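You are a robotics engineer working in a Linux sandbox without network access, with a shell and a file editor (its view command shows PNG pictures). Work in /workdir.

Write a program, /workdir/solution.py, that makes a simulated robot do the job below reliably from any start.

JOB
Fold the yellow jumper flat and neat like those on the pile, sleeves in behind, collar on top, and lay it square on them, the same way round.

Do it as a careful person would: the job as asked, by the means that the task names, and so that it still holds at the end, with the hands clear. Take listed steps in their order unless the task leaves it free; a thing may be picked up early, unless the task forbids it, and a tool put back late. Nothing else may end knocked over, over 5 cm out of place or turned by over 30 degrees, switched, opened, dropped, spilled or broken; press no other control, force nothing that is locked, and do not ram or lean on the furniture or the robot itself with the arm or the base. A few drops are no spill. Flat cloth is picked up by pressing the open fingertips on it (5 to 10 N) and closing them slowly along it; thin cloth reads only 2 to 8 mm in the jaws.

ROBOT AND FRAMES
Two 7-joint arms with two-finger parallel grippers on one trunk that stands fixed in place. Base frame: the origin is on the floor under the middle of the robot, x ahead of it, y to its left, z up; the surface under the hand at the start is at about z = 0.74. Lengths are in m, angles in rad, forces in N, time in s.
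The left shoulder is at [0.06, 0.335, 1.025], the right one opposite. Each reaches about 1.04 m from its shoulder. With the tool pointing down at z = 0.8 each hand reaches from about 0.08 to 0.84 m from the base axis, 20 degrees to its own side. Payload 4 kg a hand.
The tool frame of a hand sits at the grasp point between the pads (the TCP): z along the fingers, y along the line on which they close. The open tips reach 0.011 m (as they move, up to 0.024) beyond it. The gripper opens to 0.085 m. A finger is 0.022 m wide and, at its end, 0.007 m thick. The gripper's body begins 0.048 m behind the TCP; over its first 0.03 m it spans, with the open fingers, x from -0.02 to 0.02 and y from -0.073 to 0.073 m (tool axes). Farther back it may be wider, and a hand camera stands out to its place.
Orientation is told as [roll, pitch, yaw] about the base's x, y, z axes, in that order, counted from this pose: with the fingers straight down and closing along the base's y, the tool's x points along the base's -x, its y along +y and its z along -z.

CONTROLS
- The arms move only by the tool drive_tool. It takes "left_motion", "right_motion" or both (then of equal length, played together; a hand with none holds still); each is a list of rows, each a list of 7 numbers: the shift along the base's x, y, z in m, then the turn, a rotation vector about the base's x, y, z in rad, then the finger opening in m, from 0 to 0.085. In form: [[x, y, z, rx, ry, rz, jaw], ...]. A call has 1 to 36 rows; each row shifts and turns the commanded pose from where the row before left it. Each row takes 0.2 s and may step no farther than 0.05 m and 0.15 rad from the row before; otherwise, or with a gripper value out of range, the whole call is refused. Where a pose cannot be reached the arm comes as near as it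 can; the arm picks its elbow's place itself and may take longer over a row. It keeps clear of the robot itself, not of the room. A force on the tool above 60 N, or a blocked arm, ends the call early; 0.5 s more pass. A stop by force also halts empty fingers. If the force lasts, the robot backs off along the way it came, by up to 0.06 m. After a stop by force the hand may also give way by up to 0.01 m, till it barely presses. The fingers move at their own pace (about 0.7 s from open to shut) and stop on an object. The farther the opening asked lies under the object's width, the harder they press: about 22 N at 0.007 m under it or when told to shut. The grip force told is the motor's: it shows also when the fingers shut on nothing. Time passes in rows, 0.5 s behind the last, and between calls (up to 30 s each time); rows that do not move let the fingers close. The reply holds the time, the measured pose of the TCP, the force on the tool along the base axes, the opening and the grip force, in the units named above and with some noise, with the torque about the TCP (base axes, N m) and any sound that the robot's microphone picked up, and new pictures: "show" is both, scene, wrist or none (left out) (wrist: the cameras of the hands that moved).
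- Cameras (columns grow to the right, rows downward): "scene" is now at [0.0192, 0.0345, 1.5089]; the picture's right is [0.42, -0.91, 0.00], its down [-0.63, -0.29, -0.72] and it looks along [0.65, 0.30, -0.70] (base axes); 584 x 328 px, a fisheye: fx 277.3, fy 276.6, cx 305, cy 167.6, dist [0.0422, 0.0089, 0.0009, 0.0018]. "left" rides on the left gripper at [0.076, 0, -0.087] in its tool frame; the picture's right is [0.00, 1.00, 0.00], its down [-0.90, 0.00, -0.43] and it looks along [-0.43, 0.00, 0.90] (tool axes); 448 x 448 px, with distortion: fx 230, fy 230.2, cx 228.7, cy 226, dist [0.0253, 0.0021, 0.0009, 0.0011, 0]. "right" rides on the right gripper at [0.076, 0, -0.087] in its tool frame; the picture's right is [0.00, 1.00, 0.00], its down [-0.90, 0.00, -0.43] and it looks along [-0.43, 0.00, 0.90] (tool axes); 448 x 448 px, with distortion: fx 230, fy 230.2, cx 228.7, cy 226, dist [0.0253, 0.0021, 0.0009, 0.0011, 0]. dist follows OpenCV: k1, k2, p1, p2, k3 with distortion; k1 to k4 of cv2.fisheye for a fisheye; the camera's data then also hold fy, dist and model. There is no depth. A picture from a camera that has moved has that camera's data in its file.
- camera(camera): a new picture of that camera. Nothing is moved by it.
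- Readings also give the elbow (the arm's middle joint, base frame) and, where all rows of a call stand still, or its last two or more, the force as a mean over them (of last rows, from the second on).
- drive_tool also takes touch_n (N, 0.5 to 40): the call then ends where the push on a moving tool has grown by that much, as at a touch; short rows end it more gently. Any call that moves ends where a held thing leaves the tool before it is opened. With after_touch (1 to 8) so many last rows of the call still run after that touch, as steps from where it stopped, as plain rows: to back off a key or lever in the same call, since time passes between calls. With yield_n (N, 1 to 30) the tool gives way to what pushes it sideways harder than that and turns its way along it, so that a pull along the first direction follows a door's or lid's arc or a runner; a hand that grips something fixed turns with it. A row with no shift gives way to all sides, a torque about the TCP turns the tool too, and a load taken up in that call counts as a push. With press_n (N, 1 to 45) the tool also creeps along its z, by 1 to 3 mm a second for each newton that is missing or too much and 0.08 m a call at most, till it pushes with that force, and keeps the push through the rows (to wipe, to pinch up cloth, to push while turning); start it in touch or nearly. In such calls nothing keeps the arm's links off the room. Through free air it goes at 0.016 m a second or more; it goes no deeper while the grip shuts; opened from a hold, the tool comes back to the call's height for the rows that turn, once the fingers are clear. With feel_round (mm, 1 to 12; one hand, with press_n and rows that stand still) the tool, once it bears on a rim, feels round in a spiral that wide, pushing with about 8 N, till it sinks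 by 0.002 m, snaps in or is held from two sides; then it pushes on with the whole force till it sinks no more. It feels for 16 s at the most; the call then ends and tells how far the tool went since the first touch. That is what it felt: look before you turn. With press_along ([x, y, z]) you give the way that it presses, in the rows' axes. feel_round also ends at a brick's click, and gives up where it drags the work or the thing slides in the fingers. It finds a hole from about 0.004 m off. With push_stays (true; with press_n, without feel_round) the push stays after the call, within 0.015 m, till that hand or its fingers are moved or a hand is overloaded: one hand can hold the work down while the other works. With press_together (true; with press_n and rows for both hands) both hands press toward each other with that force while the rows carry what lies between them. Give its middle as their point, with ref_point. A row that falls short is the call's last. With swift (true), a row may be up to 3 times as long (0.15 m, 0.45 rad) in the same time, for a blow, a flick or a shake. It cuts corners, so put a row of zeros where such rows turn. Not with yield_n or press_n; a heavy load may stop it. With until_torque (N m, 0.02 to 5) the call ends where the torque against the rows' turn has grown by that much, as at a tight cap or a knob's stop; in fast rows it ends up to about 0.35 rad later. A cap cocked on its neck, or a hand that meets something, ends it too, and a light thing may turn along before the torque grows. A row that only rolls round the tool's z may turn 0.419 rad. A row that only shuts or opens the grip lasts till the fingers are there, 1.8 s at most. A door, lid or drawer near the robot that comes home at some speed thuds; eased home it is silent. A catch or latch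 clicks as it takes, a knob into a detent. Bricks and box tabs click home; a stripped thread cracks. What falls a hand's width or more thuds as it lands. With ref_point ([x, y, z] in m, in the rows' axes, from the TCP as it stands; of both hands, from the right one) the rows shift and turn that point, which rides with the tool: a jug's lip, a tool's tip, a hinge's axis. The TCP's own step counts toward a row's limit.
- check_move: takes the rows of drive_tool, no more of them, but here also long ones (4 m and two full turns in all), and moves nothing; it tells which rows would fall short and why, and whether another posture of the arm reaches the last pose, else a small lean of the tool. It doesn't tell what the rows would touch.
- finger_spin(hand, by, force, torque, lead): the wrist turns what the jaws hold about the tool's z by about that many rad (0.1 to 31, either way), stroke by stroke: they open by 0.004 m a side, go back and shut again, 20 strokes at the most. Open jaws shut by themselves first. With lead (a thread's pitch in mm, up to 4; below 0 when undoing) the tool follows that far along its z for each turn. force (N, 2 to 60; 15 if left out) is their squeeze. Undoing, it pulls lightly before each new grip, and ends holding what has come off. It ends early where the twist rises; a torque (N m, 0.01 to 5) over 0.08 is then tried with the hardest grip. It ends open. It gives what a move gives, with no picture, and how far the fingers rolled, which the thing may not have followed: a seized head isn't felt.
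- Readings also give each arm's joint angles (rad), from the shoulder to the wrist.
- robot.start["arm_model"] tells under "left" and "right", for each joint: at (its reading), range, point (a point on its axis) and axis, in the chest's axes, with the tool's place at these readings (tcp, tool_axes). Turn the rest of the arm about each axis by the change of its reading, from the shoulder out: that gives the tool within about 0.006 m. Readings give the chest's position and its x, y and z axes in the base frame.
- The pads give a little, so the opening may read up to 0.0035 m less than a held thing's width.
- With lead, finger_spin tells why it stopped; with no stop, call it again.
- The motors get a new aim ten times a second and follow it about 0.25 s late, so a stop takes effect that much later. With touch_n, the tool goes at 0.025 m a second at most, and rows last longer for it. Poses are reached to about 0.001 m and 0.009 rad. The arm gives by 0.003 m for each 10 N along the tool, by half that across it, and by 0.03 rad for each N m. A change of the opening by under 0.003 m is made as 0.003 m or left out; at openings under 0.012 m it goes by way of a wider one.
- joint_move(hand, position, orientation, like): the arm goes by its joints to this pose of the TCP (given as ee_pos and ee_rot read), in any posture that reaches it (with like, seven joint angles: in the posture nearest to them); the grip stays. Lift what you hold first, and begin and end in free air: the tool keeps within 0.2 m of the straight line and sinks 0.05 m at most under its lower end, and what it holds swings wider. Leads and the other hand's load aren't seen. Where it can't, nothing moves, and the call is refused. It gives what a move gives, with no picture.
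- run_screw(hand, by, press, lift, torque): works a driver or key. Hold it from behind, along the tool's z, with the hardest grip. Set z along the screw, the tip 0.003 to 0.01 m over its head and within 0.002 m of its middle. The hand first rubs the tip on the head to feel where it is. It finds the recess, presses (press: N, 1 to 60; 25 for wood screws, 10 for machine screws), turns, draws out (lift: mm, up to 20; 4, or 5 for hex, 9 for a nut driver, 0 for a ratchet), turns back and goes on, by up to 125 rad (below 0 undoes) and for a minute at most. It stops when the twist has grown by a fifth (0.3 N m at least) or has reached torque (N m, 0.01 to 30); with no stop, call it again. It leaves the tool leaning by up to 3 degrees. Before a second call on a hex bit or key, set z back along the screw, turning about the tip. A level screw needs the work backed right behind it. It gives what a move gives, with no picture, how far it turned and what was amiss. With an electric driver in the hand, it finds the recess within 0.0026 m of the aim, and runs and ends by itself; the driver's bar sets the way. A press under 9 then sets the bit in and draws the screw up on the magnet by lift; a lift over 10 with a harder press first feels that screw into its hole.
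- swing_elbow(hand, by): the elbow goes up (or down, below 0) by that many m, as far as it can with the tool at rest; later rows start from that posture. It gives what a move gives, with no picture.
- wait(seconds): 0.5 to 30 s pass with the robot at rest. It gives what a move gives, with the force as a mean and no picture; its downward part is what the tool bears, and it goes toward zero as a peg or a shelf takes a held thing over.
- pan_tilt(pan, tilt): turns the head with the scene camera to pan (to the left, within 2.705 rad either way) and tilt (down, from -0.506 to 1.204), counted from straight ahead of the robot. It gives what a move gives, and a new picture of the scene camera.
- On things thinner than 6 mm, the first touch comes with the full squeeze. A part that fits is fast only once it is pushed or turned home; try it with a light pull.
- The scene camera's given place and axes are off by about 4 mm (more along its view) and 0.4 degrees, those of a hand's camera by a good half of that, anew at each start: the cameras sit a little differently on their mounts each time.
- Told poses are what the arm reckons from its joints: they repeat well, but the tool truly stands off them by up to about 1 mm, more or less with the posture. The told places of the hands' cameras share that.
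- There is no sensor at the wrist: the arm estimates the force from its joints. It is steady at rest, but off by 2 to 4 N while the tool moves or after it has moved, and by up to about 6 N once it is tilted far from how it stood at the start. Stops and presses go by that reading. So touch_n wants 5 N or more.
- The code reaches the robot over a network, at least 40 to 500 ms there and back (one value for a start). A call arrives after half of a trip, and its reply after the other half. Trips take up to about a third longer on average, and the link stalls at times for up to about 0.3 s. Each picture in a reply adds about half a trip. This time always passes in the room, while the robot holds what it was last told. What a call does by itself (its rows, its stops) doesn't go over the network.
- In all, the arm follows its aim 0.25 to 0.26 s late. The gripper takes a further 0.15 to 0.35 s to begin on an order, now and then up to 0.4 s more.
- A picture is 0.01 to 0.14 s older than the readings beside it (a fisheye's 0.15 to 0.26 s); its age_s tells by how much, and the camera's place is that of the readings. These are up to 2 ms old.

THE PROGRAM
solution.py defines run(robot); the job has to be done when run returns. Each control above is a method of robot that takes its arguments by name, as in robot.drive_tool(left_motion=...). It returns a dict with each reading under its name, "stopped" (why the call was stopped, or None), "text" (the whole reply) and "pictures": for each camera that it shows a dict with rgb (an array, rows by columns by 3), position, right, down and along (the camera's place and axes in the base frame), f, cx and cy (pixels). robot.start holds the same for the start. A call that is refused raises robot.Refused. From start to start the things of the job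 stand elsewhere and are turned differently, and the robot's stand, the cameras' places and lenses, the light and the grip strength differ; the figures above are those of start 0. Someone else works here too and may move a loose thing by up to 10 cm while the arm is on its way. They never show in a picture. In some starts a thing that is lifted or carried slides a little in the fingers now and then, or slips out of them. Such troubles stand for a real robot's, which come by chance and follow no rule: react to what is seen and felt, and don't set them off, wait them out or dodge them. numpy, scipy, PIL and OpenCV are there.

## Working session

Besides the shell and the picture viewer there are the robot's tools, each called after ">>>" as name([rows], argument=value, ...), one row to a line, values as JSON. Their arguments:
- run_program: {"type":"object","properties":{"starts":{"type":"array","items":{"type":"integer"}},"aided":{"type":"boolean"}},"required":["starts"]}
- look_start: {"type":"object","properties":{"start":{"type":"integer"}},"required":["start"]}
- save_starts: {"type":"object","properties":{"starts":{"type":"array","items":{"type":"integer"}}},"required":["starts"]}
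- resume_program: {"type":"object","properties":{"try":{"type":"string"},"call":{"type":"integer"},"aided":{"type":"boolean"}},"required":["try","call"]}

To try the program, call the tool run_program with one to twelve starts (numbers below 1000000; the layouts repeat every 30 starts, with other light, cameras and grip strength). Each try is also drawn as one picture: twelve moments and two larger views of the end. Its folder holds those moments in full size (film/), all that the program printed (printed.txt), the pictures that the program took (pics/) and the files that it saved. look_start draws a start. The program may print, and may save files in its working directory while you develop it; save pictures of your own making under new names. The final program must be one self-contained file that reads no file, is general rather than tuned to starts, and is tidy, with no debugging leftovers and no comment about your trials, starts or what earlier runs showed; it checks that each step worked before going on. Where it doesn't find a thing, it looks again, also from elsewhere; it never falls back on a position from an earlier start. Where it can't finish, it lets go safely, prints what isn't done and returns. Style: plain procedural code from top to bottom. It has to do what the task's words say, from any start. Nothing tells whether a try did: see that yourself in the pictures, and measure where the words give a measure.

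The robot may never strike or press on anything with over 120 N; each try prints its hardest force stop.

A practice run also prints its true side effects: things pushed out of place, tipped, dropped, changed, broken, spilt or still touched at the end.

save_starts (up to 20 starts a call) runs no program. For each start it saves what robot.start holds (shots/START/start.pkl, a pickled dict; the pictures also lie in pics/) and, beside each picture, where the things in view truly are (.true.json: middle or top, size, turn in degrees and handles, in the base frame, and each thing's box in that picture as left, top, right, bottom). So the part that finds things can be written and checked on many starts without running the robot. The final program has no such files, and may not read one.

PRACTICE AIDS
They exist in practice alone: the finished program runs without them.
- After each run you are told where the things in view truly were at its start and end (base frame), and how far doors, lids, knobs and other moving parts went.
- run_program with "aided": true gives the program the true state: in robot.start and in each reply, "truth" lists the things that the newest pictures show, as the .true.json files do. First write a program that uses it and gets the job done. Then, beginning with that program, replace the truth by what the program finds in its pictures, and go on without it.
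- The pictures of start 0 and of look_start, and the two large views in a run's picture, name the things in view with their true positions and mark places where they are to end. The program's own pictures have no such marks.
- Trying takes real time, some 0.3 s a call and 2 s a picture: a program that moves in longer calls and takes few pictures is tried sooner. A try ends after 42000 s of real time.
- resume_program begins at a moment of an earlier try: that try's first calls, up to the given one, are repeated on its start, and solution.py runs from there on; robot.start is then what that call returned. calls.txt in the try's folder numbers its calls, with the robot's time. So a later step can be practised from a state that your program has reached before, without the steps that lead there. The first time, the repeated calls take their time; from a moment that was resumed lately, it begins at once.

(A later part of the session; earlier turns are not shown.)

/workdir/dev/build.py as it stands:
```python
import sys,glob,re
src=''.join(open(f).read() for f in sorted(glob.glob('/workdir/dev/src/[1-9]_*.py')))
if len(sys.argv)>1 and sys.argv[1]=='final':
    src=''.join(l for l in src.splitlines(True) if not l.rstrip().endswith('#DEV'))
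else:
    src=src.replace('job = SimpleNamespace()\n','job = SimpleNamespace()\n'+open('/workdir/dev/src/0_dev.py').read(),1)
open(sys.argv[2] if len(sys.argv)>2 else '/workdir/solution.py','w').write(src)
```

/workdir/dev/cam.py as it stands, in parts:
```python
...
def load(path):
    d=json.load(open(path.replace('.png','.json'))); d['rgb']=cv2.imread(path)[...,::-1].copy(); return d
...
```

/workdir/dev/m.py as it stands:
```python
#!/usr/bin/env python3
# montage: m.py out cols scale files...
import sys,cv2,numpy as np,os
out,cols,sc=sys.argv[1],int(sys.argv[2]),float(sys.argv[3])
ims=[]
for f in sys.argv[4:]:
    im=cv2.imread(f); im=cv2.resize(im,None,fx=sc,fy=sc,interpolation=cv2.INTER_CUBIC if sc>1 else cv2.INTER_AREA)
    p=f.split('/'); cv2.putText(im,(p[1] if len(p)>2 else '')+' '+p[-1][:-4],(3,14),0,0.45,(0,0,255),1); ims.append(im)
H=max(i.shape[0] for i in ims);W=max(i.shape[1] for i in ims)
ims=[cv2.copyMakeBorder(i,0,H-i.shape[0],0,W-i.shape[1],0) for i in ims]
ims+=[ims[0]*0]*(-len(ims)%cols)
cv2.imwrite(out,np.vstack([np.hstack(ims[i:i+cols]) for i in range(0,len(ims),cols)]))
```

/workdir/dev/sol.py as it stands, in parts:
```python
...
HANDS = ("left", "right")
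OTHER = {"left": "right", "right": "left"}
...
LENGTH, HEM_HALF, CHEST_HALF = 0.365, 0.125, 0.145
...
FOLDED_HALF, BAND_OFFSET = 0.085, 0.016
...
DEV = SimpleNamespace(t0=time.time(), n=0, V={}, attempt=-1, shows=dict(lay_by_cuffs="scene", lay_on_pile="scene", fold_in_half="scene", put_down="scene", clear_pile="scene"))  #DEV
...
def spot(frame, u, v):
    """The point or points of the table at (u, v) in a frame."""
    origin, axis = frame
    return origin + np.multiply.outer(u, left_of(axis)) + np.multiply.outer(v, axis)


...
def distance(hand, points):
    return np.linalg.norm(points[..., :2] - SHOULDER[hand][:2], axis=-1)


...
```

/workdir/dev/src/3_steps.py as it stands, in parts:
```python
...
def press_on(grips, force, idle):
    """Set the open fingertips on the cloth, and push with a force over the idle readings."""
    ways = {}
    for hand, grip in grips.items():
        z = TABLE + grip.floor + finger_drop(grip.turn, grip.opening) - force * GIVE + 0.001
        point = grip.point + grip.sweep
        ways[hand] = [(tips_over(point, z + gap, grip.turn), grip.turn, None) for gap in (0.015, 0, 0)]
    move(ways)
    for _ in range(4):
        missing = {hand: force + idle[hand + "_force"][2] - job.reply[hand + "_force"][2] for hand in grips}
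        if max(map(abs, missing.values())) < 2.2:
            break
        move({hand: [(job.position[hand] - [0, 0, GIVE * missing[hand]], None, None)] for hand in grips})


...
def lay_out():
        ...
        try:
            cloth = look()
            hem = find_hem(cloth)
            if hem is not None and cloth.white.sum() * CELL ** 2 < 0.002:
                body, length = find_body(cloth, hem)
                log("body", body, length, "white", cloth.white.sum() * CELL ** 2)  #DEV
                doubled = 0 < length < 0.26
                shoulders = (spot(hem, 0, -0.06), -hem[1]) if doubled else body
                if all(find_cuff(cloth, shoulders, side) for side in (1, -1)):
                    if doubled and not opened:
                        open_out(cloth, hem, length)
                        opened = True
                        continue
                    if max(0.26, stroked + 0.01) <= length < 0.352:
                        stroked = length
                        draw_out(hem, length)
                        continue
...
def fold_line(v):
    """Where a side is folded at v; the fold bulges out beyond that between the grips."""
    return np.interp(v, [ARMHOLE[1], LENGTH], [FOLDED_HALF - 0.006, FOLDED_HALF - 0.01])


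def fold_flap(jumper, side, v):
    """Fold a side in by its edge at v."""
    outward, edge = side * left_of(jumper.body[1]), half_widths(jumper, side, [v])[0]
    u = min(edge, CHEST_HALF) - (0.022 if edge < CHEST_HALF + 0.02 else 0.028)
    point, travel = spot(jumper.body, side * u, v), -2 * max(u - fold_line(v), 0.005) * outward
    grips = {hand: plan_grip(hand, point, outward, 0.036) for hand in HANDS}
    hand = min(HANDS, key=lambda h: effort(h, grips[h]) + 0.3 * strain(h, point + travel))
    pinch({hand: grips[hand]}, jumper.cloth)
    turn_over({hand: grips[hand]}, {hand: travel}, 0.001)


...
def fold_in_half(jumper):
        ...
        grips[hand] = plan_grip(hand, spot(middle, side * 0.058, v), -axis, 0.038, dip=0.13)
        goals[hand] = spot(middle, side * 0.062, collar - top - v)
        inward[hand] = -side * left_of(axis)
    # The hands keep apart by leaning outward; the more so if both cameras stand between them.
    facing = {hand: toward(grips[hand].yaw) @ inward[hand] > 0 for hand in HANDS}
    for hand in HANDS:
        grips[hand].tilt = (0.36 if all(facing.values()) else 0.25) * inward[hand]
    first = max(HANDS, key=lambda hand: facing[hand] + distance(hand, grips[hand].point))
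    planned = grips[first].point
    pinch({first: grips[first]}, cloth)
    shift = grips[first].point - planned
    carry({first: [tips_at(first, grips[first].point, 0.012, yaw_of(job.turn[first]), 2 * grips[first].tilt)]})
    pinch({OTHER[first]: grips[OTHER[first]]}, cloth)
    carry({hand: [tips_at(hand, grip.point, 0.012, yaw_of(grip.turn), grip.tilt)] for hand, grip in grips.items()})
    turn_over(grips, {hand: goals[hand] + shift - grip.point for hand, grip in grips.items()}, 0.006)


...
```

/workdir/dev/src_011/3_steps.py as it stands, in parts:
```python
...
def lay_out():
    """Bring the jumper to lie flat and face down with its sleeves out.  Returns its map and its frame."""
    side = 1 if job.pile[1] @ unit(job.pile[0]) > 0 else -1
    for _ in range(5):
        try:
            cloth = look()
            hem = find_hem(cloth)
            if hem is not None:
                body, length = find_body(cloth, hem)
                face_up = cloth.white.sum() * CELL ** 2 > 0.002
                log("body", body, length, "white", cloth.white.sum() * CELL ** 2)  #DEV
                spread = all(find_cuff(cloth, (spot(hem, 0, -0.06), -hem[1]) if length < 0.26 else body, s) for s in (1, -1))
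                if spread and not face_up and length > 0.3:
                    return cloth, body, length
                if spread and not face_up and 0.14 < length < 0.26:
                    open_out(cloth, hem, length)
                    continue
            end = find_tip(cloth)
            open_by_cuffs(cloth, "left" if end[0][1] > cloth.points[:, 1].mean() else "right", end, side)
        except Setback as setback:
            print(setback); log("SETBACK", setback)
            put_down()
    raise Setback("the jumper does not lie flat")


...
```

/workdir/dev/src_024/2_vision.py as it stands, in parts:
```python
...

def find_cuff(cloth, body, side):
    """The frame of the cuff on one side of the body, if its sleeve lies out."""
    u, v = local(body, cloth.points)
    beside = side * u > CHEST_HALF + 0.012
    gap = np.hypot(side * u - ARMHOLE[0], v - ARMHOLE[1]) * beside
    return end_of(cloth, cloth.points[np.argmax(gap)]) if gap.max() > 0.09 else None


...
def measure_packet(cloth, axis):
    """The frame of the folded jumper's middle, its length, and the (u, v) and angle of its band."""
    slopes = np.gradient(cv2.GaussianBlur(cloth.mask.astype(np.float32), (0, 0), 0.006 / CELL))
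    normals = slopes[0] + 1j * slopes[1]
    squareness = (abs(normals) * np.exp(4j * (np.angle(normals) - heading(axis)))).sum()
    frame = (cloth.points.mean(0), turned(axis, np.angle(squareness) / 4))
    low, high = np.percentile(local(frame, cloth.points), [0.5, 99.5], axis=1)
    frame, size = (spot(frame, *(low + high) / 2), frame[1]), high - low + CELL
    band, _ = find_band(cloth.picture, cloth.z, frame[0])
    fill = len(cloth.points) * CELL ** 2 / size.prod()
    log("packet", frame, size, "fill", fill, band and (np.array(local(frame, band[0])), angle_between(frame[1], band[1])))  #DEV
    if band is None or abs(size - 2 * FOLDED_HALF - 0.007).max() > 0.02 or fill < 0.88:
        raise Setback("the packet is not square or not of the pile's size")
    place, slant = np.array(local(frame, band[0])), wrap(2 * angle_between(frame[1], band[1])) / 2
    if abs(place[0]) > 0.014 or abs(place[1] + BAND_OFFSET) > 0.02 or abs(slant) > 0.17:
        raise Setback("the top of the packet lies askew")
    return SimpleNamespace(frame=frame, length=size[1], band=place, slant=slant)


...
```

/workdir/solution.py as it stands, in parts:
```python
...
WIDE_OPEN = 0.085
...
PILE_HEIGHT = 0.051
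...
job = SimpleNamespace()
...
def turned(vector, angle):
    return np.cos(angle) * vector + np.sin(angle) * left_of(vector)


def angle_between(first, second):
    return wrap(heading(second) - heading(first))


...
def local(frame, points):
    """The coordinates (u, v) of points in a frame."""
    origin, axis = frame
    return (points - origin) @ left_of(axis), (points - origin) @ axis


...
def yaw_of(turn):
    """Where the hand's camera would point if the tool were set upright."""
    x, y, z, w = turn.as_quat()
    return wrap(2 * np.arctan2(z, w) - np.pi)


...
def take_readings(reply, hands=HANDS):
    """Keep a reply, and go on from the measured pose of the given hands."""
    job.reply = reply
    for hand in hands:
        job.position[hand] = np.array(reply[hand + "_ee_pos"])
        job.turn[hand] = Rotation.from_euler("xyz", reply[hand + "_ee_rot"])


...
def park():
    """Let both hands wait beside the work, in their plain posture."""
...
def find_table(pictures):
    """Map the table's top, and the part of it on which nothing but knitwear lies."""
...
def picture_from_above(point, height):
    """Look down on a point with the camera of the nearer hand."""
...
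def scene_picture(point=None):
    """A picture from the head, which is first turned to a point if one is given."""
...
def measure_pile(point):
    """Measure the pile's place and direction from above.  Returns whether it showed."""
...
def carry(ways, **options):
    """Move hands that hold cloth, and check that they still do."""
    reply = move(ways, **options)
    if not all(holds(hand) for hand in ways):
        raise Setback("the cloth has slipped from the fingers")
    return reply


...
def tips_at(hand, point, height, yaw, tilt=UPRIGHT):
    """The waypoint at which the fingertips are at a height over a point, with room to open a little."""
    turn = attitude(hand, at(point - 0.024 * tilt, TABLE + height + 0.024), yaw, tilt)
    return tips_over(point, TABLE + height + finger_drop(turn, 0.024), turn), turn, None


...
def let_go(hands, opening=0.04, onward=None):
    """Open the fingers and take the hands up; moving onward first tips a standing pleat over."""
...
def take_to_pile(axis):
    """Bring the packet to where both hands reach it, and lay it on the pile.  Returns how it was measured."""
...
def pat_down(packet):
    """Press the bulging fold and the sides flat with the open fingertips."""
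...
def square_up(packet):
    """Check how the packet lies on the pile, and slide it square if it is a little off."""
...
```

View /tmp/a.png

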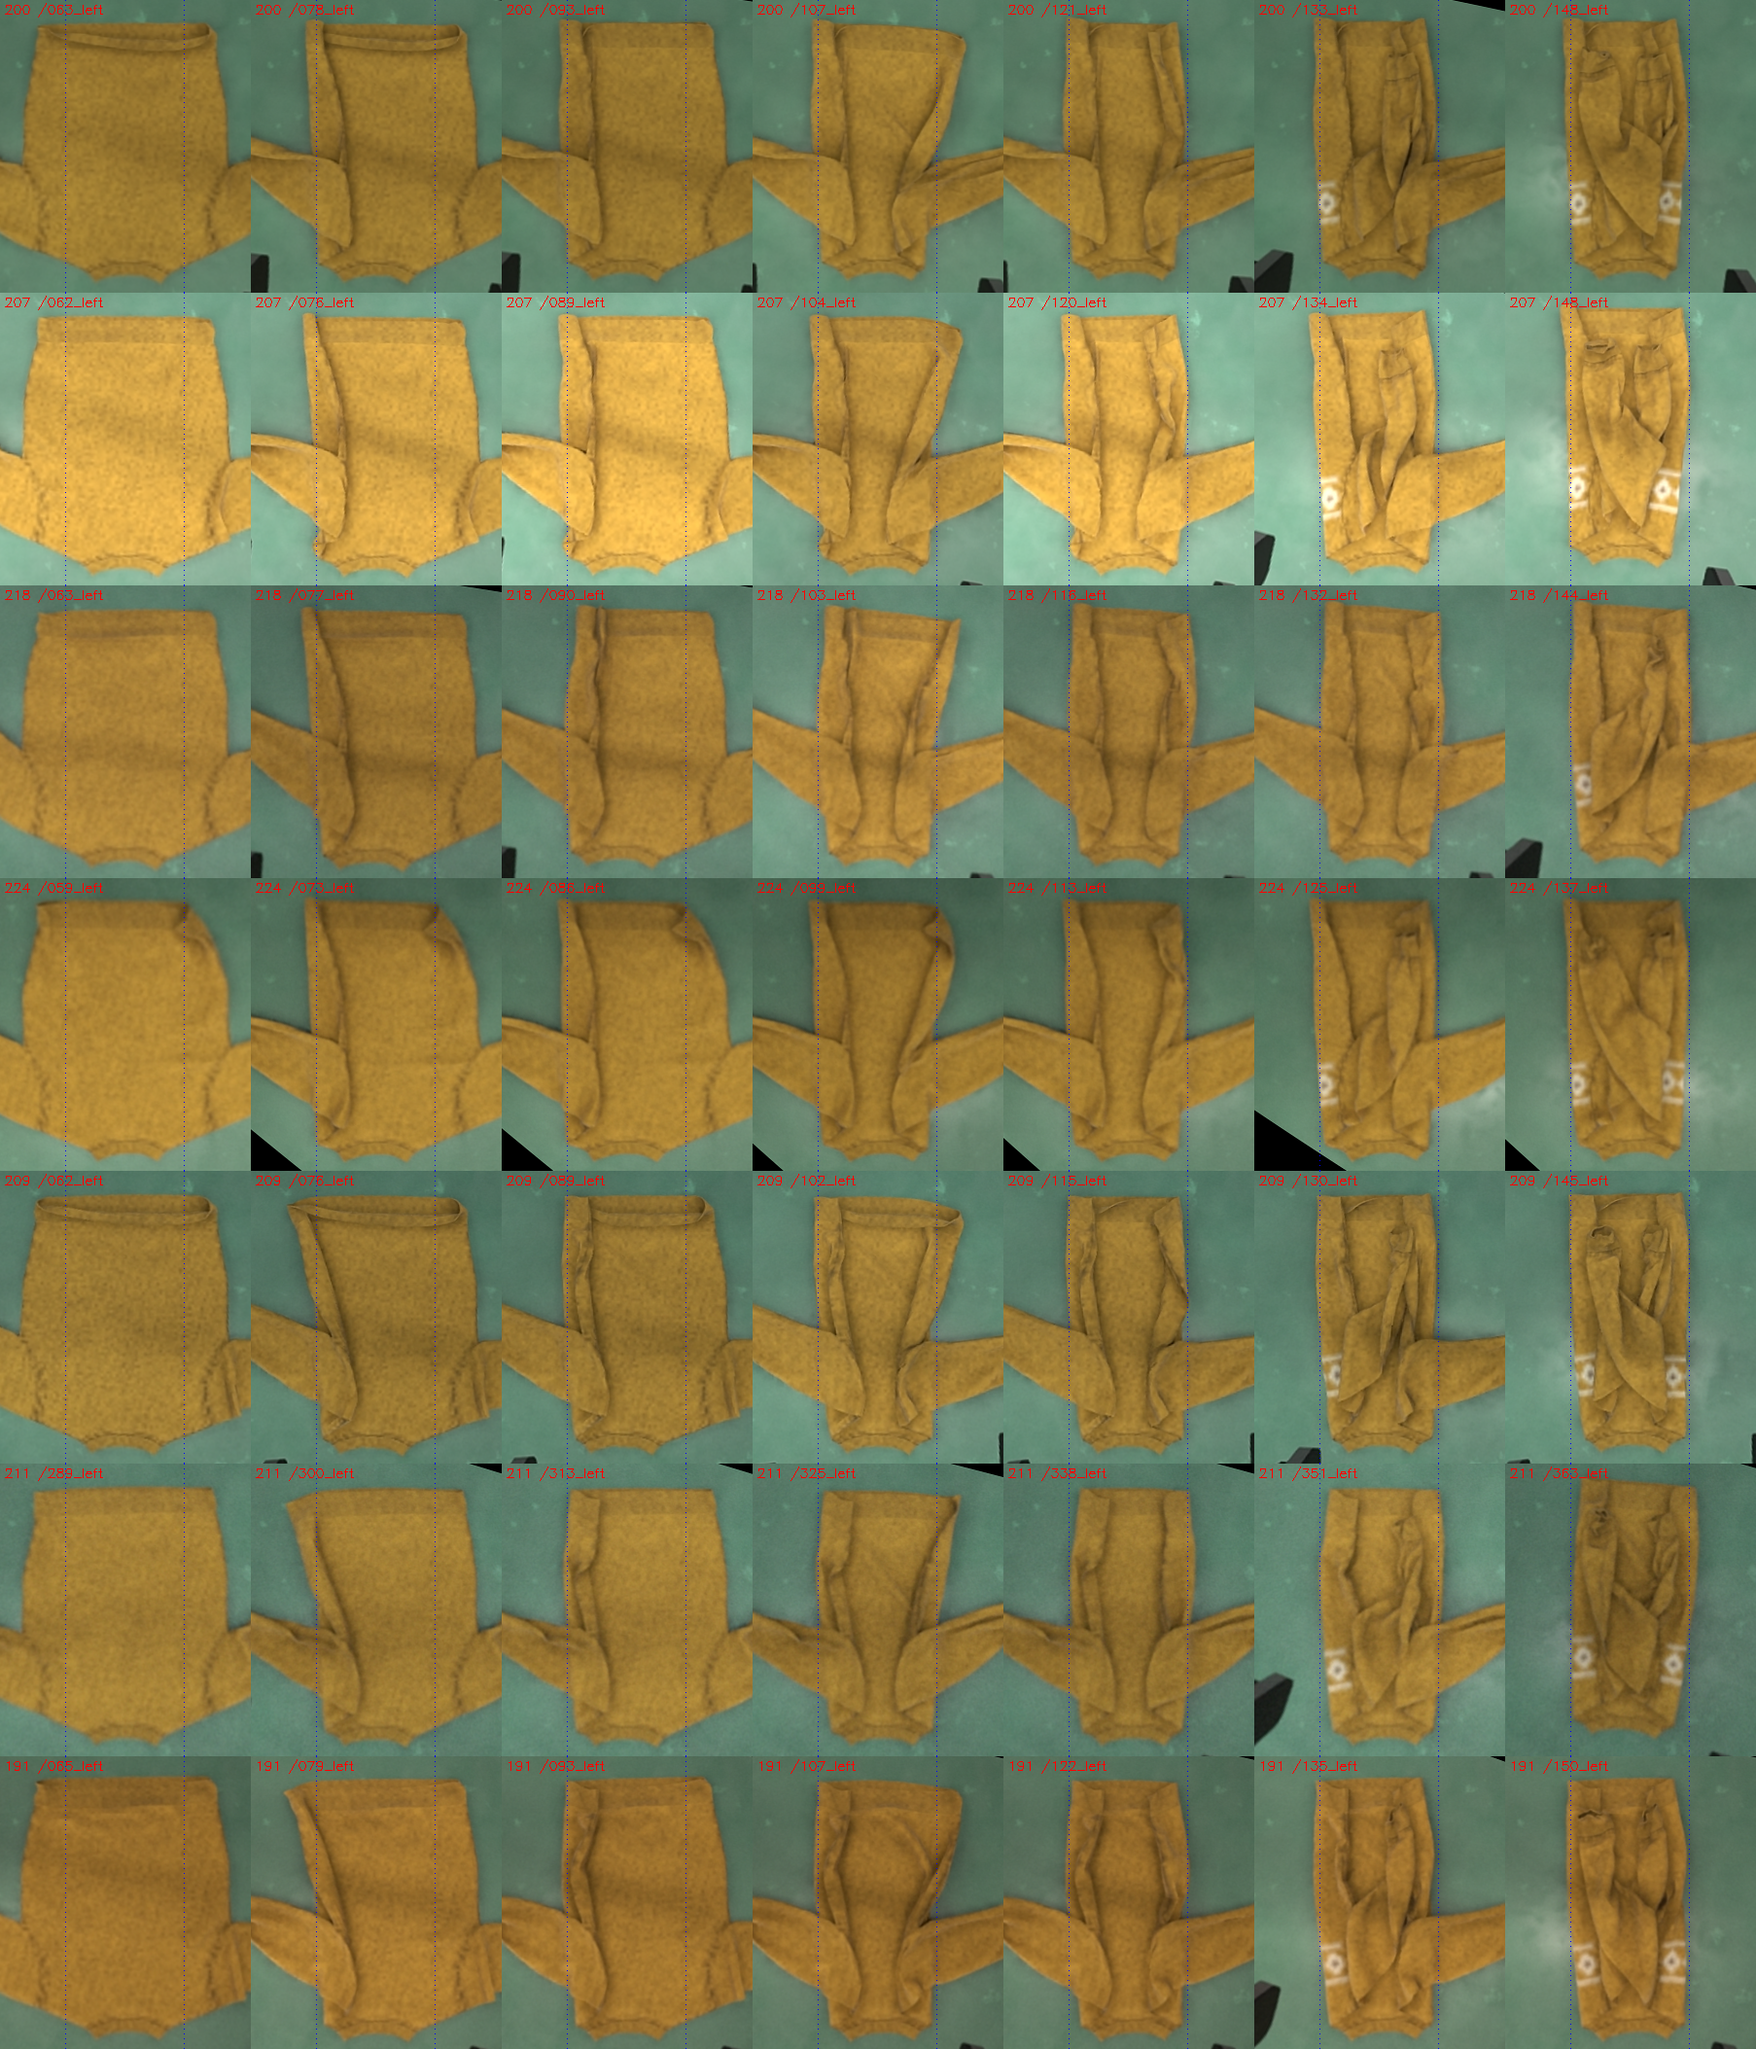

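```bash
cd /workdir/dev; python3 - <<'EOF'
import re
def sub(f,a,b):
    s=open(f).read(); assert s.count(a)==1,(f,a,s.count(a)); open(f,'w').write(s.replace(a,b))
F='src/3_steps.py'; V='src/2_vision.py'
sub(F,'''    u = min(edge, CHEST_HALF) - (0.022 if edge < CHEST_HALF + 0.02 else 0.028)
    point, travel = spot(jumper.body, side * u, v), -2 * max(u - fold_line(v), 0.005) * outward
''','''    u = min(edge, CHEST_HALF) - (0.022 if edge < CHEST_HALF + 0.02 else 0.028)
    excess = min(edge, CHEST_HALF) - fold_line(v)
    point, travel = spot(jumper.body, side * u, v), -max(2 * (u - fold_line(v)), excess, 0.01) * outward
''')
sub(F,'''    planned = grips[first].point
''','''    # The shoulder that is taken first falls short of its goal, and one that is laid at arm's length falls beyond it.
    beyond = {hand: np.interp(distance(hand, goals[hand]), [0.74, 0.83], [0, 0.022]) - 0.007 * (hand == first)
              for hand in HANDS}
    for hand in HANDS:
        goals[hand] += (beyond[OTHER[hand]] - beyond[hand]) / 2 * axis
    planned = grips[first].point
''')
sub(F,'''                if all(find_cuff(cloth, shoulders, side) for side in (1, -1)):''','''                if all(find_cuff(cloth, shoulders, side, 0.09 if doubled else 0.18) for side in (1, -1)):''')
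sub(V,'''def find_cuff(cloth, body, side):
    """The frame of the cuff on one side of the body, if its sleeve lies out."""''','''def find_cuff(cloth, body, side, least=0.09):
    """The frame of the cuff on one side of the body, if its sleeve lies out by the least length."""''')
sub(V,'if gap.max() > 0.09 else None','if gap.max() > least else None')
sub(V,'''    if abs(place[0]) > 0.014 or abs(place[1] + BAND_OFFSET) > 0.02 or abs(slant) > 0.17:''','''    collar_offset = place[0] + FOLDED_HALF * slant
    if max(abs(place[0]) / 0.014, abs(place[1] + BAND_OFFSET) / 0.02, abs(slant) / 0.15, abs(collar_offset) / 0.018) > 1:''')
sub(F,'    for _ in range(4):\n        try:\n','    for _ in range(5):\n        try:\n')
EOF
grep -n "def lay_on_pile" -A32 src/3_steps.py; grep -n "^def run" -A36 src/3_steps.py; grep -n pan_tilt ../runs/024_start254/calls.txt | tail -2;  grep -n pan_tilt ../runs/024_start224/calls.txt | tail -1; grep -n pan_tilt ../runs/023_start194/calls.txt | tail -1; cat pp.py
```

```text
574:def lay_on_pile(packet, grips):
575-    """Carry the hanging packet over, set its fold on the pile's edge and lay it down toward the collar."""
576-    turn = angle_between(packet.frame[1], job.pile[1])
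577-    places = {hand: local(packet.frame, grip.point) for hand, grip in grips.items()}
578-    # The less the hands are pitched, the farther the packet hangs out behind them.
579-    for back, pitch in ((0.075, 0.7), (0.06, 0.5), (0.045, 0.2), (0.03, 0.0), (0.015, 0.0)):
580-        if max(distance(hand, spot(job.pile, u, -back)) for hand, (u, v) in places.items()) < 1.02:
581-            break
582-    ways = {}
583-    for hand, grip in grips.items():
584-        u, v = places[hand]
585-        hanging, yaw = PILE_HEIGHT + v + packet.length / 2 - 0.025 * (0.7 - pitch), yaw_of(grip.turn)
586-        u -= 0.001 * np.sign(u)
587-        ways[hand] = [tips_at(hand, spot(packet.frame, u, v - 0.08), hanging + 0.04, yaw,
588-                              grip.tilt + pitch * packet.frame[1])]
589-        u += DEV.V.get("off", 0) * (DEV.attempt == 0)  #DEV
590-        for along, height, lean in ((-back - 0.005, hanging + 0.04, pitch), (-back, hanging, pitch),
591-                                    (max(v - 0.045, -back), PILE_HEIGHT + 0.07, 0.65 * pitch),
592-                                    (v + 0.002, PILE_HEIGHT + 0.006, 0)):
593-            ways[hand].append(tips_at(hand, spot(job.pile, u, along), height, yaw + turn,
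594-                                      turned(grip.tilt, turn) + lean * job.pile[1]))
595-    log("lay", back, pitch, turn)  #DEV
596-    job.over_pile = True
597-    carry({hand: way[:2] for hand, way in ways.items()})
598-    if DEV.V.pop("drop", 0): move({"left": [(None, None, 0.02)] * 3 + [(None, None, 0.0)] * 3})  #DEV
599-    carry({hand: way[2:] for hand, way in ways.items()})
600-    let_go(HANDS, 0.035)
601-
602-
603-def take_to_pile(axis):
604-    """Bring the packet to where both hands reach it, and lay it on the pile.  Returns how it was measured."""
605-    slides = misses = 0
606-    while misses < 3:
678:def run(robot):
679-    job.robot, job.position, job.turn, job.end_yaw, job.over_pile = robot, {}, {}, {}, False
680-    job.opening = {hand: WIDE_OPEN for hand in HANDS}
681-    take_readings(robot.start)
682-    job.middle = (job.position["left"][:2] + job.position["right"][:2]) / 2
683-    try:
684-        survey()
685-    except Setback as setback:
686-        print("Not done:", setback)
687-        return
688-    DEV.V = variant(); log(DEV.V); DEV.attempt = -1  #DEV
689-    for _ in range(5):
690-        try:
691-            DEV.attempt += 1  #DEV
692-            if DEV.attempt >= DEV.V.get("tries", 2): break  #DEV
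693-            if job.over_pile:
694-                clear_pile()
695-            jumper = lay_out()
696-            if DEV.attempt and (DEV.V.get("off") or DEV.V.get("short")): break  #DEV
697-            make_room(jumper)
698-            fold_sides(jumper)
699-            fold_to_packet(jumper)
700-            packet = take_to_pile(jumper.body[1])
701-            pat_down(packet)
702-            square_up(packet)
703-            print("The jumper lies folded on the pile.")
704-            break
705-        except Setback as setback:
706-            recover(setback)
707-    else:
708-        print("Not done: the jumper does not lie folded on the pile.")
709-    park()
710-    side_views()  #DEV
711-    print("real", round(time.time() - DEV.t0))  #DEV
124:124 341.2 s pan_tilt
149:149 400.3 s pan_tilt
151:151 384.6 s pan_tilt
144:144 371.9 s pan_tilt
#!/usr/bin/env python3
# pp.py start 'python list of pats' : builds a probe solution.py for resume
import sys,re,subprocess
subprocess.run(['python3','/workdir/dev/build.py'])
log=open(f'/workdir/runs/017_start{sys.argv[1]}/log.txt').read().split('\n')
b=[float(x) for x in re.findall(r'-?\d+\.\d*',[l for l in log if l.startswith('pile')][-1])]
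open('/workdir/solution.py','a').write(f'''

def run(robot):
    job.robot, job.position, job.turn, job.end_yaw, job.over_pile = robot, {{}}, {{}}, {{}}, False
    job.opening = {{hand: WIDE_OPEN for hand in HANDS}}
    take_readings(robot.start)
    job.pile = (np.array({b[:2]}), np.array({b[2:4]})); job.middle = np.array([0.6, 0.08])
    hand = min(HANDS, key=lambda h: distance(h, job.pile[0]))
    def tell(label):
        picture_from_above(job.pile[0], 0.3)
        for t in job.reply["truth"]:
            if t["name"] == "yellow jumper": print(label, "top %.1f mid %.1f" % (1000 * (t["top_z"] - PILE_TOP), 1000 * (t["centre"][2] - PILE_TOP)), 1000 * np.array(local(job.pile, np.array(t["centre"][:2]))))
    tell("begin")
    for u, v, lengthwise, force, du, dv in {sys.argv[2]}:
        point = spot(job.pile, u, v)
        grip = plan_grip(hand, point, job.pile[1] if lengthwise else left_of(job.pile[1]), 0.075, False, 0.0, floor=PILE_HEIGHT + 0.008)
        press_on({{hand: grip}}, force, hover({{hand: grip}}))
        if du or dv: move({{hand: [(job.position[hand] + at(spot(job.pile, du, dv) - job.pile[0], 0), None, None)]}}, step=0.01)
        move({{hand: [(job.position[hand] + [0, 0, up], None, None) for up in (0, 0.02, 0.08)]}})
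        tell(str((u, v, lengthwise, force, du, dv)))
    park(); side_views()
''')
```

```bash
cd /workdir/dev; cat > pr.py <<'EOF'
#!/usr/bin/env python3
# pr.py 'dict of variant' : builds a probe solution.py for resume at the finished packet (far pile)
import sys,subprocess
subprocess.run(['python3','/workdir/dev/build.py'])
open('/workdir/solution.py','a').write(f'''

X = dict(dict(pile=[0.74, 0.49], middle=[0.48, 0.0], axis=[-1.0, 0.0], back=(0.015, 0.015), pitch=0.0, low=0.0, roll=0.0, side=0.0, own=False, pats=False), **{sys.argv[1]})
def probe_lay(packet, grips):
    turn = angle_between(packet.frame[1], job.pile[1])
    places = {{hand: local(packet.frame, grip.point) for hand, grip in grips.items()}}
    ways = {{}}; pitch = X["pitch"]
    for hand, grip in grips.items():
        far = hand == "right"; back = X["back"][far]
        u, v = places[hand]
        hanging, yaw = PILE_HEIGHT + v + packet.length / 2 - 0.025 * 0.7, yaw_of(grip.turn)
        u -= 0.001 * np.sign(u)
        ways[hand] = [tips_at(hand, spot(packet.frame, u, v - 0.08), hanging + 0.04, yaw, grip.tilt + pitch * packet.frame[1])]
        for along, height, lean, k in ((-back - 0.005 * (not far), hanging + 0.04, pitch, 1), (-back, hanging, pitch, 1),
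                                    (max(v - 0.045, -back), PILE_HEIGHT + 0.07, 0.65 * pitch, 0.6),
                                    (v + 0.002, PILE_HEIGHT + 0.006, 0, 0)):
            ways[hand].append(tips_at(hand, spot(job.pile, u - k * X["side"], along), height - far * k * X["low"], yaw + turn + far * X["roll"],
                                      turned(grip.tilt, turn) + lean * job.pile[1]))
    for i in range(1, 5):
        carry({{hand: way[:2] if i == 1 else way[i:i + 1] for hand, way in ways.items()}}, show="both" if i < 5 else "none")
    let_go(HANDS, 0.035)
if not X["own"]: lay_on_pile = probe_lay
def run(robot):
    job.robot, job.position, job.turn, job.end_yaw, job.over_pile = robot, {{}}, {{}}, {{}}, False
    job.opening = {{hand: WIDE_OPEN for hand in HANDS}}
    take_readings(robot.start)
    job.middle = np.array(X["middle"]); DEV.shows = {{}}
    find_table([scene_picture(np.array([0.55, 0.15]))]); measure_pile(np.array(X["pile"]))
    packet = take_to_pile(np.array(X["axis"]))
    if X["pats"]:
        pat_down(packet)
        try: square_up(packet)
        except Setback as s: print(s)
    park(); picture_from_above(job.pile[0], 0.38)
    print(X, [l for l in open("log.txt") if l.startswith(("final", "packet", "GRIP"))], round(time.time() - DEV.t0))
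''')
EOF
python3 pr.py "dict(back=(0.02,0.03), low=0.02)"; cd ..; python3 -c "import solution"; sed -n 140,150p runs/024_start254/calls.txt; python3 -c "
import json; print(json.load(open('runs/024_start254/pics/184_left.json'))['position'])"
```

```text
140 376.7 s drive_tool
141 379.3 s drive_tool
142 380.4 s drive_tool
143 382.2 s drive_tool
144 384.4 s drive_tool
145 388.4 s drive_tool
146 391.4 s drive_tool
147 395.7 s drive_tool
148 399.0 s joint_move
149 400.3 s pan_tilt
150 400.8 s camera
[0.4344, 0.0975, 0.8959]
```

>>> resume_program(try="024_start254", call=148, aided=true)

```text
start 254: the program ran to its end; ended at 469 s after 24 calls; force stops 0; side effects: none; picture: runs/025_start254/film.png
truly, at the start (base frame, m): yellow jumper middle [0.644, 0.158, 0.764], its own corners (two of the hem, then the upper outer ends) [[0.644, 0.06, 0.745], [0.544, 0.231, 0.743], [0.613, 0.197, 0.749], [0.697, 0.171, 0.743]], the middle of its top edge [0.582, 0.125, 0.741], 20% lying open; folded yellow jumper middle [0.74, 0.49, 0.778], turned 95.0 degrees; folded yellow jumper middle [0.737, 0.479, 0.753], turned 93.0 degrees; sealed box of size dots middle [0.27, 0.67, 0.77], turned 95.0 degrees
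truly, at the end (base frame, m): yellow jumper middle [0.743, 0.48, 0.811], its own corners (two of the hem, then the upper outer ends) [[0.714, 0.541, 0.801], [0.713, 0.467, 0.816], [0.679, 0.498, 0.799], [0.725, 0.425, 0.821]], the middle of its top edge [0.648, 0.482, 0.791], 19% lying open; folded yellow jumper middle [0.74, 0.49, 0.778], turned 95.0 degrees; folded yellow jumper middle [0.737, 0.479, 0.753], turned 93.0 degrees
{'pile': [0.74, 0.49], 'middle': [0.48, 0.0], 'axis': [-1.0, 0.0], 'back': (0.02, 0.03), 'pitch': 0.0, 'low': 0.02, 'roll': 0.0, 'side': 0.0, 'own': False, 'pats': False} ['packet (array([0.404, 0.009]), array([-0.999, -0.045])) [0.174 0.173] fill 0.9537 (array([ 0.008, -0.012]), np.float64(0.092030504786631))\n', 'GRIP l 7.2 lean 0.17 yaw off 0.00 r 6.8 lean 0.17 yaw off 0.00\n'] 2527
```

```bash
cd /workdir; ls runs | tail -3; ls runs/025_start254; python3 dev/m.py /tmp/a.png 4 0.8 $(ls runs/025_start254/0*.png | tail -16); cat runs/025_start254/log.txt | cut -c1-330 | tail -22
```

```text
024_start236
024_start254
025_start254
001_run_scene.json
001_run_scene.png
002_measure_pile_left.json
002_measure_pile_left.png
003_look_scene.json
003_look_scene.png
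004_cloth.npz
004_look_left.json
004_look_left.png
005_measure_pile_left.json
005_measure_pile_left.png
006_hover_right.json
006_hover_right.png
007_hover_left.json
007_hover_left.png
008_lift_packet_right.json
008_lift_packet_right.png
009_lift_packet_left.json
009_lift_packet_left.png
010_probe_lay_scene.json
010_probe_lay_scene.png
011_probe_lay_right.json
011_probe_lay_right.png
012_probe_lay_left.json
012_probe_lay_left.png
013_probe_lay_scene.json
013_probe_lay_scene.png
014_probe_lay_right.json
014_probe_lay_right.png
015_probe_lay_left.json
015_probe_lay_left.png
016_probe_lay_scene.json
016_probe_lay_scene.png
017_probe_lay_right.json
017_probe_lay_right.png
018_probe_lay_left.json
018_probe_lay_left.png
019_probe_lay_scene.json
019_probe_lay_scene.png
020_probe_lay_right.json
020_probe_lay_right.png
021_probe_lay_left.json
021_probe_lay_left.png
022_run_left.json
022_run_left.png
calls.txt
film
film.png
log.txt
pics
printed.txt
solution.py
hem left left 0.0938
hem left right 0.5
probe_lay t=449.7 real=2342  | l [0.754 0.56  0.97 ] err 0.005 F[3, -5, 0] gap 6.8/12 j[-0.5, 1.1, -0.5, 0.5, 0.3, 1.5, 0.2] | r [0.757 0.415 0.949] err 0.008 F[-2, 4, -3] gap 6.5/22 j[0.9, 1.4, 0.3, 0.5, -0.0, -0.3, -1.0]
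  pic 010_probe_lay_scene
  pic 011_probe_lay_right
  pic 012_probe_lay_left
probe_lay t=451.2 real=2368  | l [0.749 0.559 0.927] err 0.005 F[1, -7, 0] gap 7.2/12 j[-0.5, 1.1, -0.5, 0.5, 0.3, 1.4, 0.2] | r [0.756 0.411 0.892] err 0.022 F[-3, 6, -2] gap 6.8/22 j[0.9, 1.5, 0.3, 0.5, -0.0, -0.2, -1.0]
  pic 013_probe_lay_scene
  pic 014_probe_lay_right
  pic 015_probe_lay_left
probe_lay t=453.0 real=2400  | l [0.735 0.562 0.893] err 0.004 F[2, -10, 3] gap 7.2/13 j[-0.5, 1.2, -0.5, 0.5, 0.2, 1.5, 0.2] | r [0.728 0.409 0.892] err 0.018 F[-1, 8, -5] gap 6.5/22 j[0.9, 1.4, 0.2, 0.7, 0.0, -0.4, -1.0]
  pic 016_probe_lay_scene
  pic 017_probe_lay_right
  pic 018_probe_lay_left
probe_lay t=454.8 real=2433  | l [0.69  0.56  0.826] err 0.001 F[3, -8, 4] gap 7.2/13 j[-0.6, 1.2, -0.5, 0.7, 0.3, 1.4, 0.2] | r [0.683 0.403 0.833] err 0.005 F[-2, 10, -4] gap 6.5/22 j[0.8, 1.3, -0.2, 0.7, 0.3, 0.1, -1.0]
  pic 019_probe_lay_scene
  pic 020_probe_lay_right
  pic 021_probe_lay_left
let_go t=459.5 real=2517  | l [0.688 0.57  0.894] err 0.010 F[1, 0, 0] gap 35.0/0 j[-0.5, 1.1, -0.4, 0.5, 0.2, 1.6, 0.2] | r [0.69  0.395 0.905] err 0.013 F[-1, -2, 0] gap 35.7/0 j[0.8, 1.2, -0.2, 0.7, 0.3, 0.2, -1.0]
park t=465.0 real=2523  | l [0.328 0.552 1.061] err 0.002 F[1, 1, 1] gap 85.1/0 j[-1.0, 0.1, -0.4, 1.7, 0.0, 1.3, -0.0] | r [ 0.329 -0.547  1.061] err 0.001 F[1, 1, -1] gap 85.1/0 j[-0.8, 0.1, -0.1, 1.7, 0.0, 1.3, 0.0]
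run t=468.4 real=2527  | l [0.682 0.48  1.02 ] err 0.001 F[2, 0, 0] gap 85.1/0 j[-0.4, 0.7, -0.5, 1.0, 0.4, 1.3, -0.2]
  pic 022_run_left
```

View /tmp/a.png

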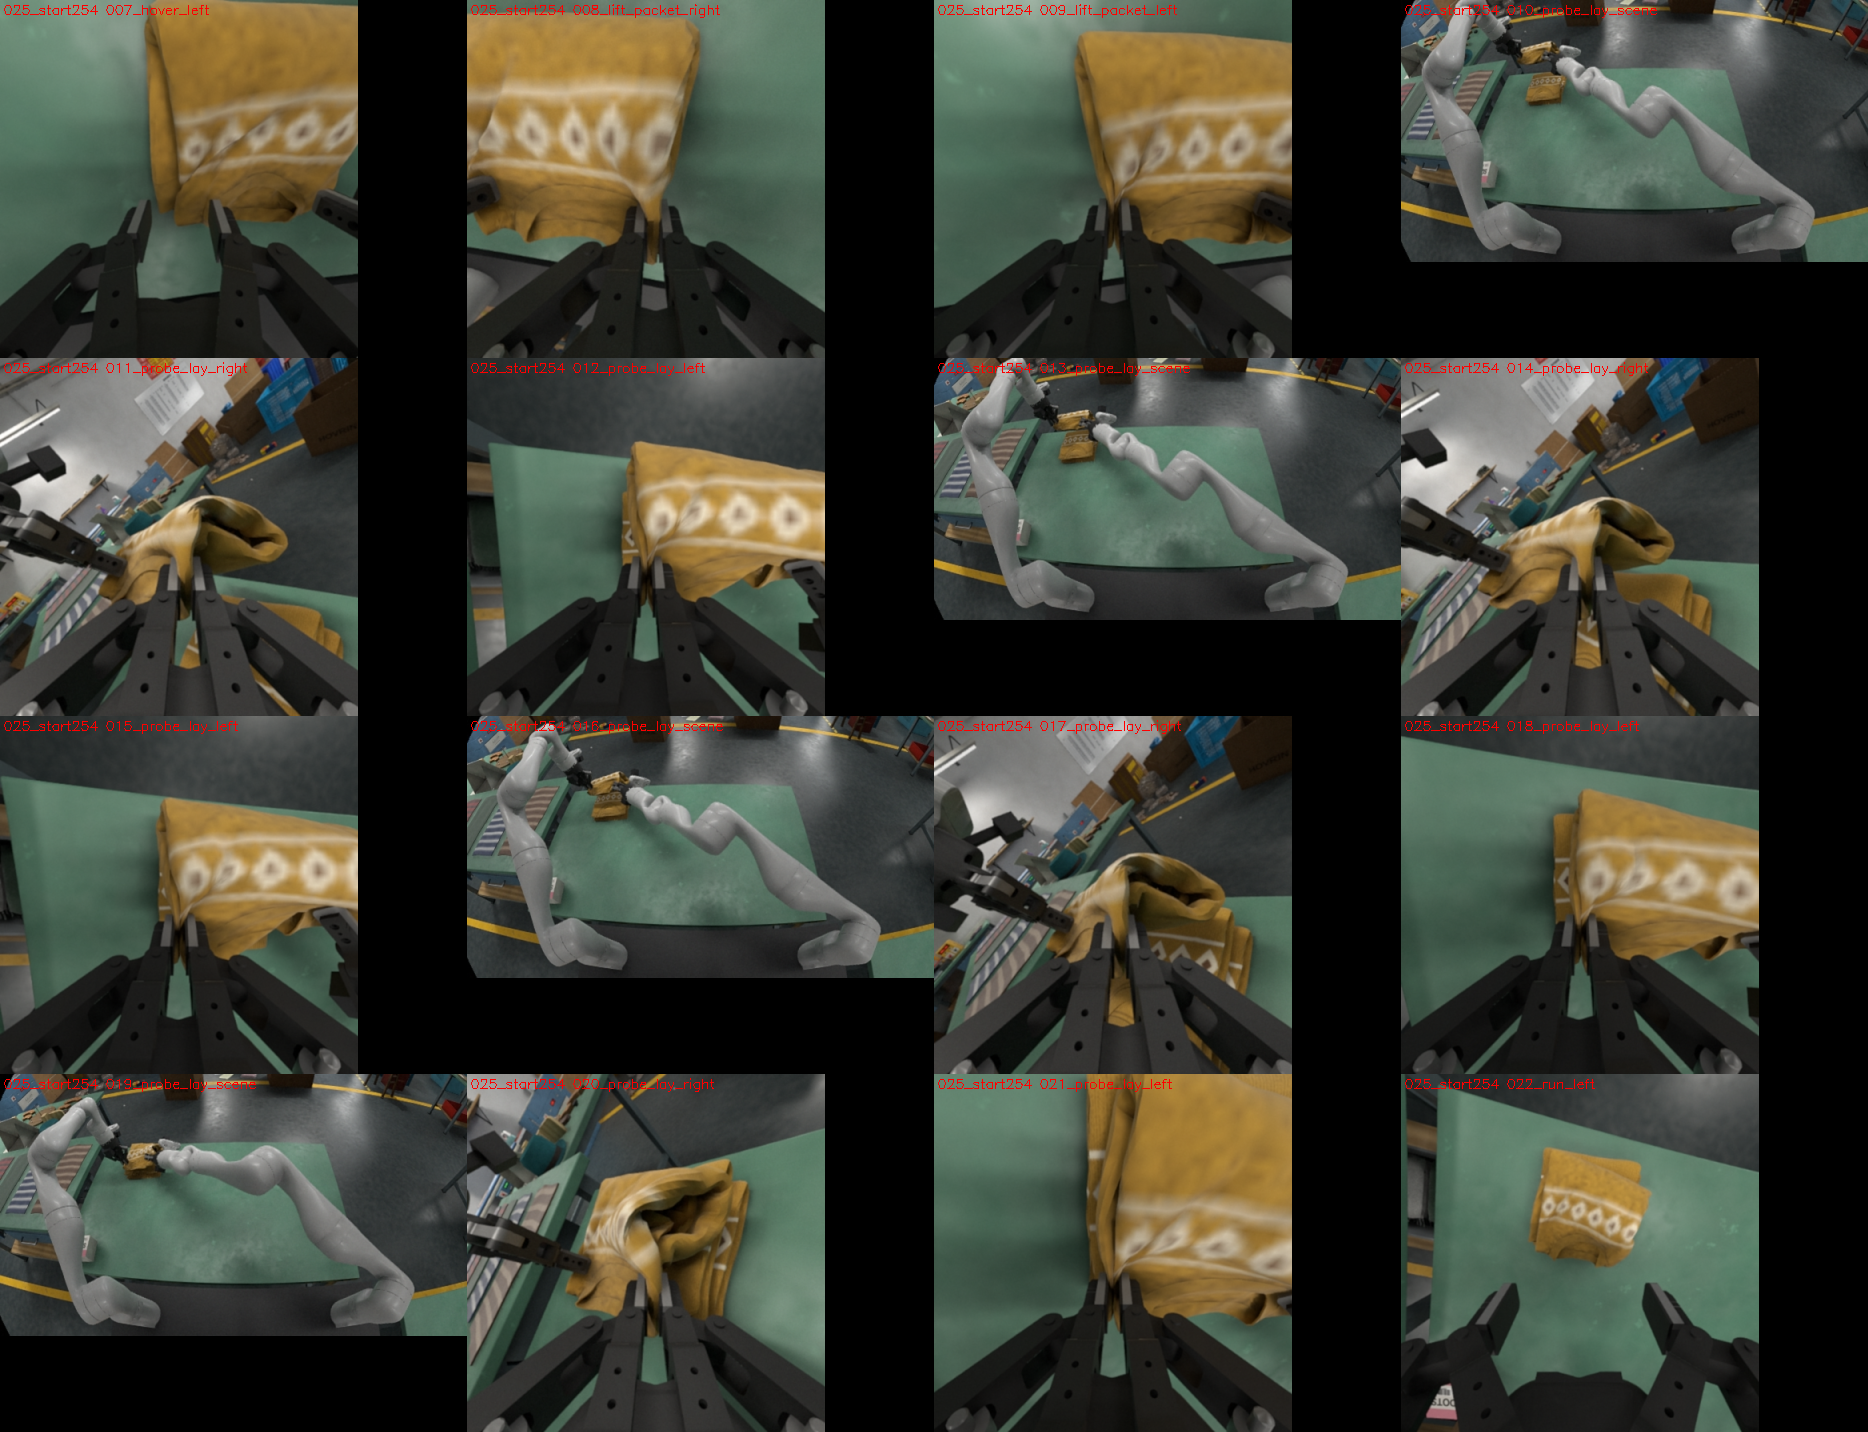

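```bash
cd /workdir/dev; python3 - <<'EOF'
s=open('pr.py').read()
s=s.replace('own=False,','own=False, near=0.0, shift=(0.0, 0.0), inward=0.0,')
s=s.replace('yaw + turn + far * X["roll"]','yaw + turn + (X["roll"] if far else X["near"])').replace('u - k * X["side"], along)','u - k * X["side"] - far * X["inward"], along + X["shift"][far])')
s=s.replace('show="both" if i < 5 else "none"','show="wrist" if i > 2 else "none"')
open('pr.py','w').write(s)
EOF
python3 pr.py "dict(back=(0.0,0.0), low=0.01, near=0.5, inward=0.008)"
```

```text
(no output)
```

>>> resume_program(try="024_start254", call=148, aided=true)

```text
start 254: the program crashed; ended at 447 s after 20 calls; force stops 0; side effects: jumper is still touched; picture: runs/026_start254/film.png
truly, at the start (base frame, m): yellow jumper middle [0.644, 0.158, 0.764], its own corners (two of the hem, then the upper outer ends) [[0.644, 0.06, 0.745], [0.544, 0.231, 0.743], [0.613, 0.197, 0.749], [0.697, 0.171, 0.743]], the middle of its top edge [0.582, 0.125, 0.741], 20% lying open; folded yellow jumper middle [0.74, 0.49, 0.778], turned 95.0 degrees; folded yellow jumper middle [0.737, 0.479, 0.753], turned 93.0 degrees; sealed box of size dots middle [0.27, 0.67, 0.77], turned 95.0 degrees
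truly, at the end (base frame, m): yellow jumper middle [0.771, 0.493, 0.838], its own corners (two of the hem, then the upper outer ends) [[0.755, 0.555, 0.859], [0.763, 0.475, 0.868], [0.728, 0.505, 0.842], [0.768, 0.43, 0.861]], the middle of its top edge [0.707, 0.485, 0.829], 14% lying open; folded yellow jumper middle [0.74, 0.49, 0.778], turned 95.0 degrees; folded yellow jumper middle [0.737, 0.479, 0.753], turned 93.0 degrees; scarf middle [0.643, 0.95, 0.803], its own corners [[0.414, 1.057, 0.803], [0.408, 0.869, 0.803], [0.866, 0.849, 0.803], [0.872, 1.037, 0.803]], 100% lying open
Traceback (most recent call last):
  File "solution.py", line 1521, in run
    packet = take_to_pile(np.array(X["axis"]))
  File "solution.py", line 1403, in take_to_pile
    lay_on_pile(packet, grips)
    ~~~~~~~~~~~^^^^^^^^^^^^^^^
  File "solution.py", line 1512, in probe_lay
    carry({hand: way[:2] if i == 1 else way[i:i + 1] for hand, way in ways.items()}, show="wrist" if i > 2 else "none")
    ~~~~~^^^^^^^^^^^^^^^^^^^^^^^^^^^^^^^^^^^^^^^^^^^^^^^^^^^^^^^^^^^^^^^^^^^^^^^^^^^^^^^^^^^^^^^^^^^^^^^^^^^^^^^^^^^^^^
  File "solution.py", line 789, in carry
    reply = move(ways, **options)
  File "solution.py", line 262, in move
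    raise Setback("a move was stopped: %s" % reply["stopped"])
<run_path>.Setback: a move was stopped: stopped in row 1 (right hand): the arm was blocked; the commanded pose is now the measured one
```

```bash
cd /workdir; cut -c1-330 runs/026_start254/log.txt | tail -14; python3 dev/m.py /tmp/a.png 2 1 $(ls runs/026_start254/0*.png | tail -2) $(ls runs/026_start254/film/* | tail -2)
```

```text
press_on t=434.1 real=62  | l [0.359 0.079 0.766] err 0.003 F[0, 2, 10] gap 42.9/2 j[0.3, 0.7, -0.4, 2.1, 0.5, 0.3, -1.2] | r [ 0.359 -0.07   0.766] err 0.003 F[-1, -1, 7] gap 42.9/1 j[0.3, 0.7, -0.5, 2.1, 0.5, 0.3, -1.1]
close_on t=437.3 real=128  | l [0.361 0.074 0.77 ] err 0.007 F[1, -5, 11] gap 6.8/26 j[0.3, 0.7, -0.5, 2.1, 0.5, 0.3, -1.2] | r [ 0.36  -0.065  0.768] err 0.005 F[0, 5, 7] gap 8.7/19 j[0.3, 0.7, -0.5, 2.1, 0.5, 0.3, -1.1]
close_on t=438.3 real=154  | l [0.36  0.076 0.774] err 0.003 F[1, -5, 1] gap 6.5/24 j[0.2, 0.7, -0.5, 2.1, 0.5, 0.3, -1.2] | r [ 0.359 -0.066  0.773] err 0.003 F[1, 6, -2] gap 8.4/18 j[0.2, 0.7, -0.5, 2.1, 0.5, 0.3, -1.1]
GRIP l 6.5 lean 0.17 yaw off 0.00 r 8.4 lean 0.17 yaw off 0.00
lift_packet t=439.6 real=183  | l [0.403 0.078 0.828] err 0.003 F[1, -5, 0] gap 6.1/24 j[0.0, 0.7, -0.7, 1.9, 0.3, 0.7, -0.8] | r [ 0.401 -0.064  0.829] err 0.003 F[0, 5, -1] gap 8.4/18 j[0.1, 0.7, -0.6, 1.8, 0.2, 0.8, -0.7]
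  pic 008_lift_packet_right
  pic 009_lift_packet_left
hem left left 0.0938
hem left right 0.6562
probe_lay t=444.1 real=268  | l [0.735 0.561 0.968] err 0.002 F[0, -7, 0] gap 6.1/23 j[-0.5, 1.0, -0.5, 0.5, 0.3, 1.5, -0.3] | r [0.726 0.418 0.954] err 0.008 F[0, 3, -3] gap 8.0/17 j[0.9, 1.3, 0.2, 0.7, 0.0, -0.4, -1.0]
probe_lay t=445.3 real=292  | l [0.73  0.561 0.929] err 0.001 F[2, -5, 1] gap 6.1/24 j[-0.5, 1.1, -0.5, 0.5, 0.3, 1.5, -0.3] | r [0.728 0.415 0.912] err 0.010 F[-2, 5, -4] gap 8.0/17 j[0.9, 1.4, 0.2, 0.7, 0.0, -0.4, -1.0]
probe_lay t=446.8 real=319 stopped in row 1 (right hand): the arm was blocked; the commanded pose is now the measured one | l [0.731 0.56  0.888] err 0.003 F[2, -4, 1] gap 6.1/23 j[-0.5, 1.2, -0.5, 0.5, 0.3, 1.5, -0.3] | r [0.724 0.415 0.86 ] err 0.020 F[-1, 3, -3] gap 8.0/16 j[0.9, 1.5, 0.2, 0.6, 0.1, -0.4, -1.0]
  pic 010_probe_lay_right
  pic 011_probe_lay_left
```

```bash
cd /workdir/dev; python3 pr.py "dict(back=(-0.02,-0.02), low=0.0, near=0.5, inward=0.008)"
```

```text
(no output)
```

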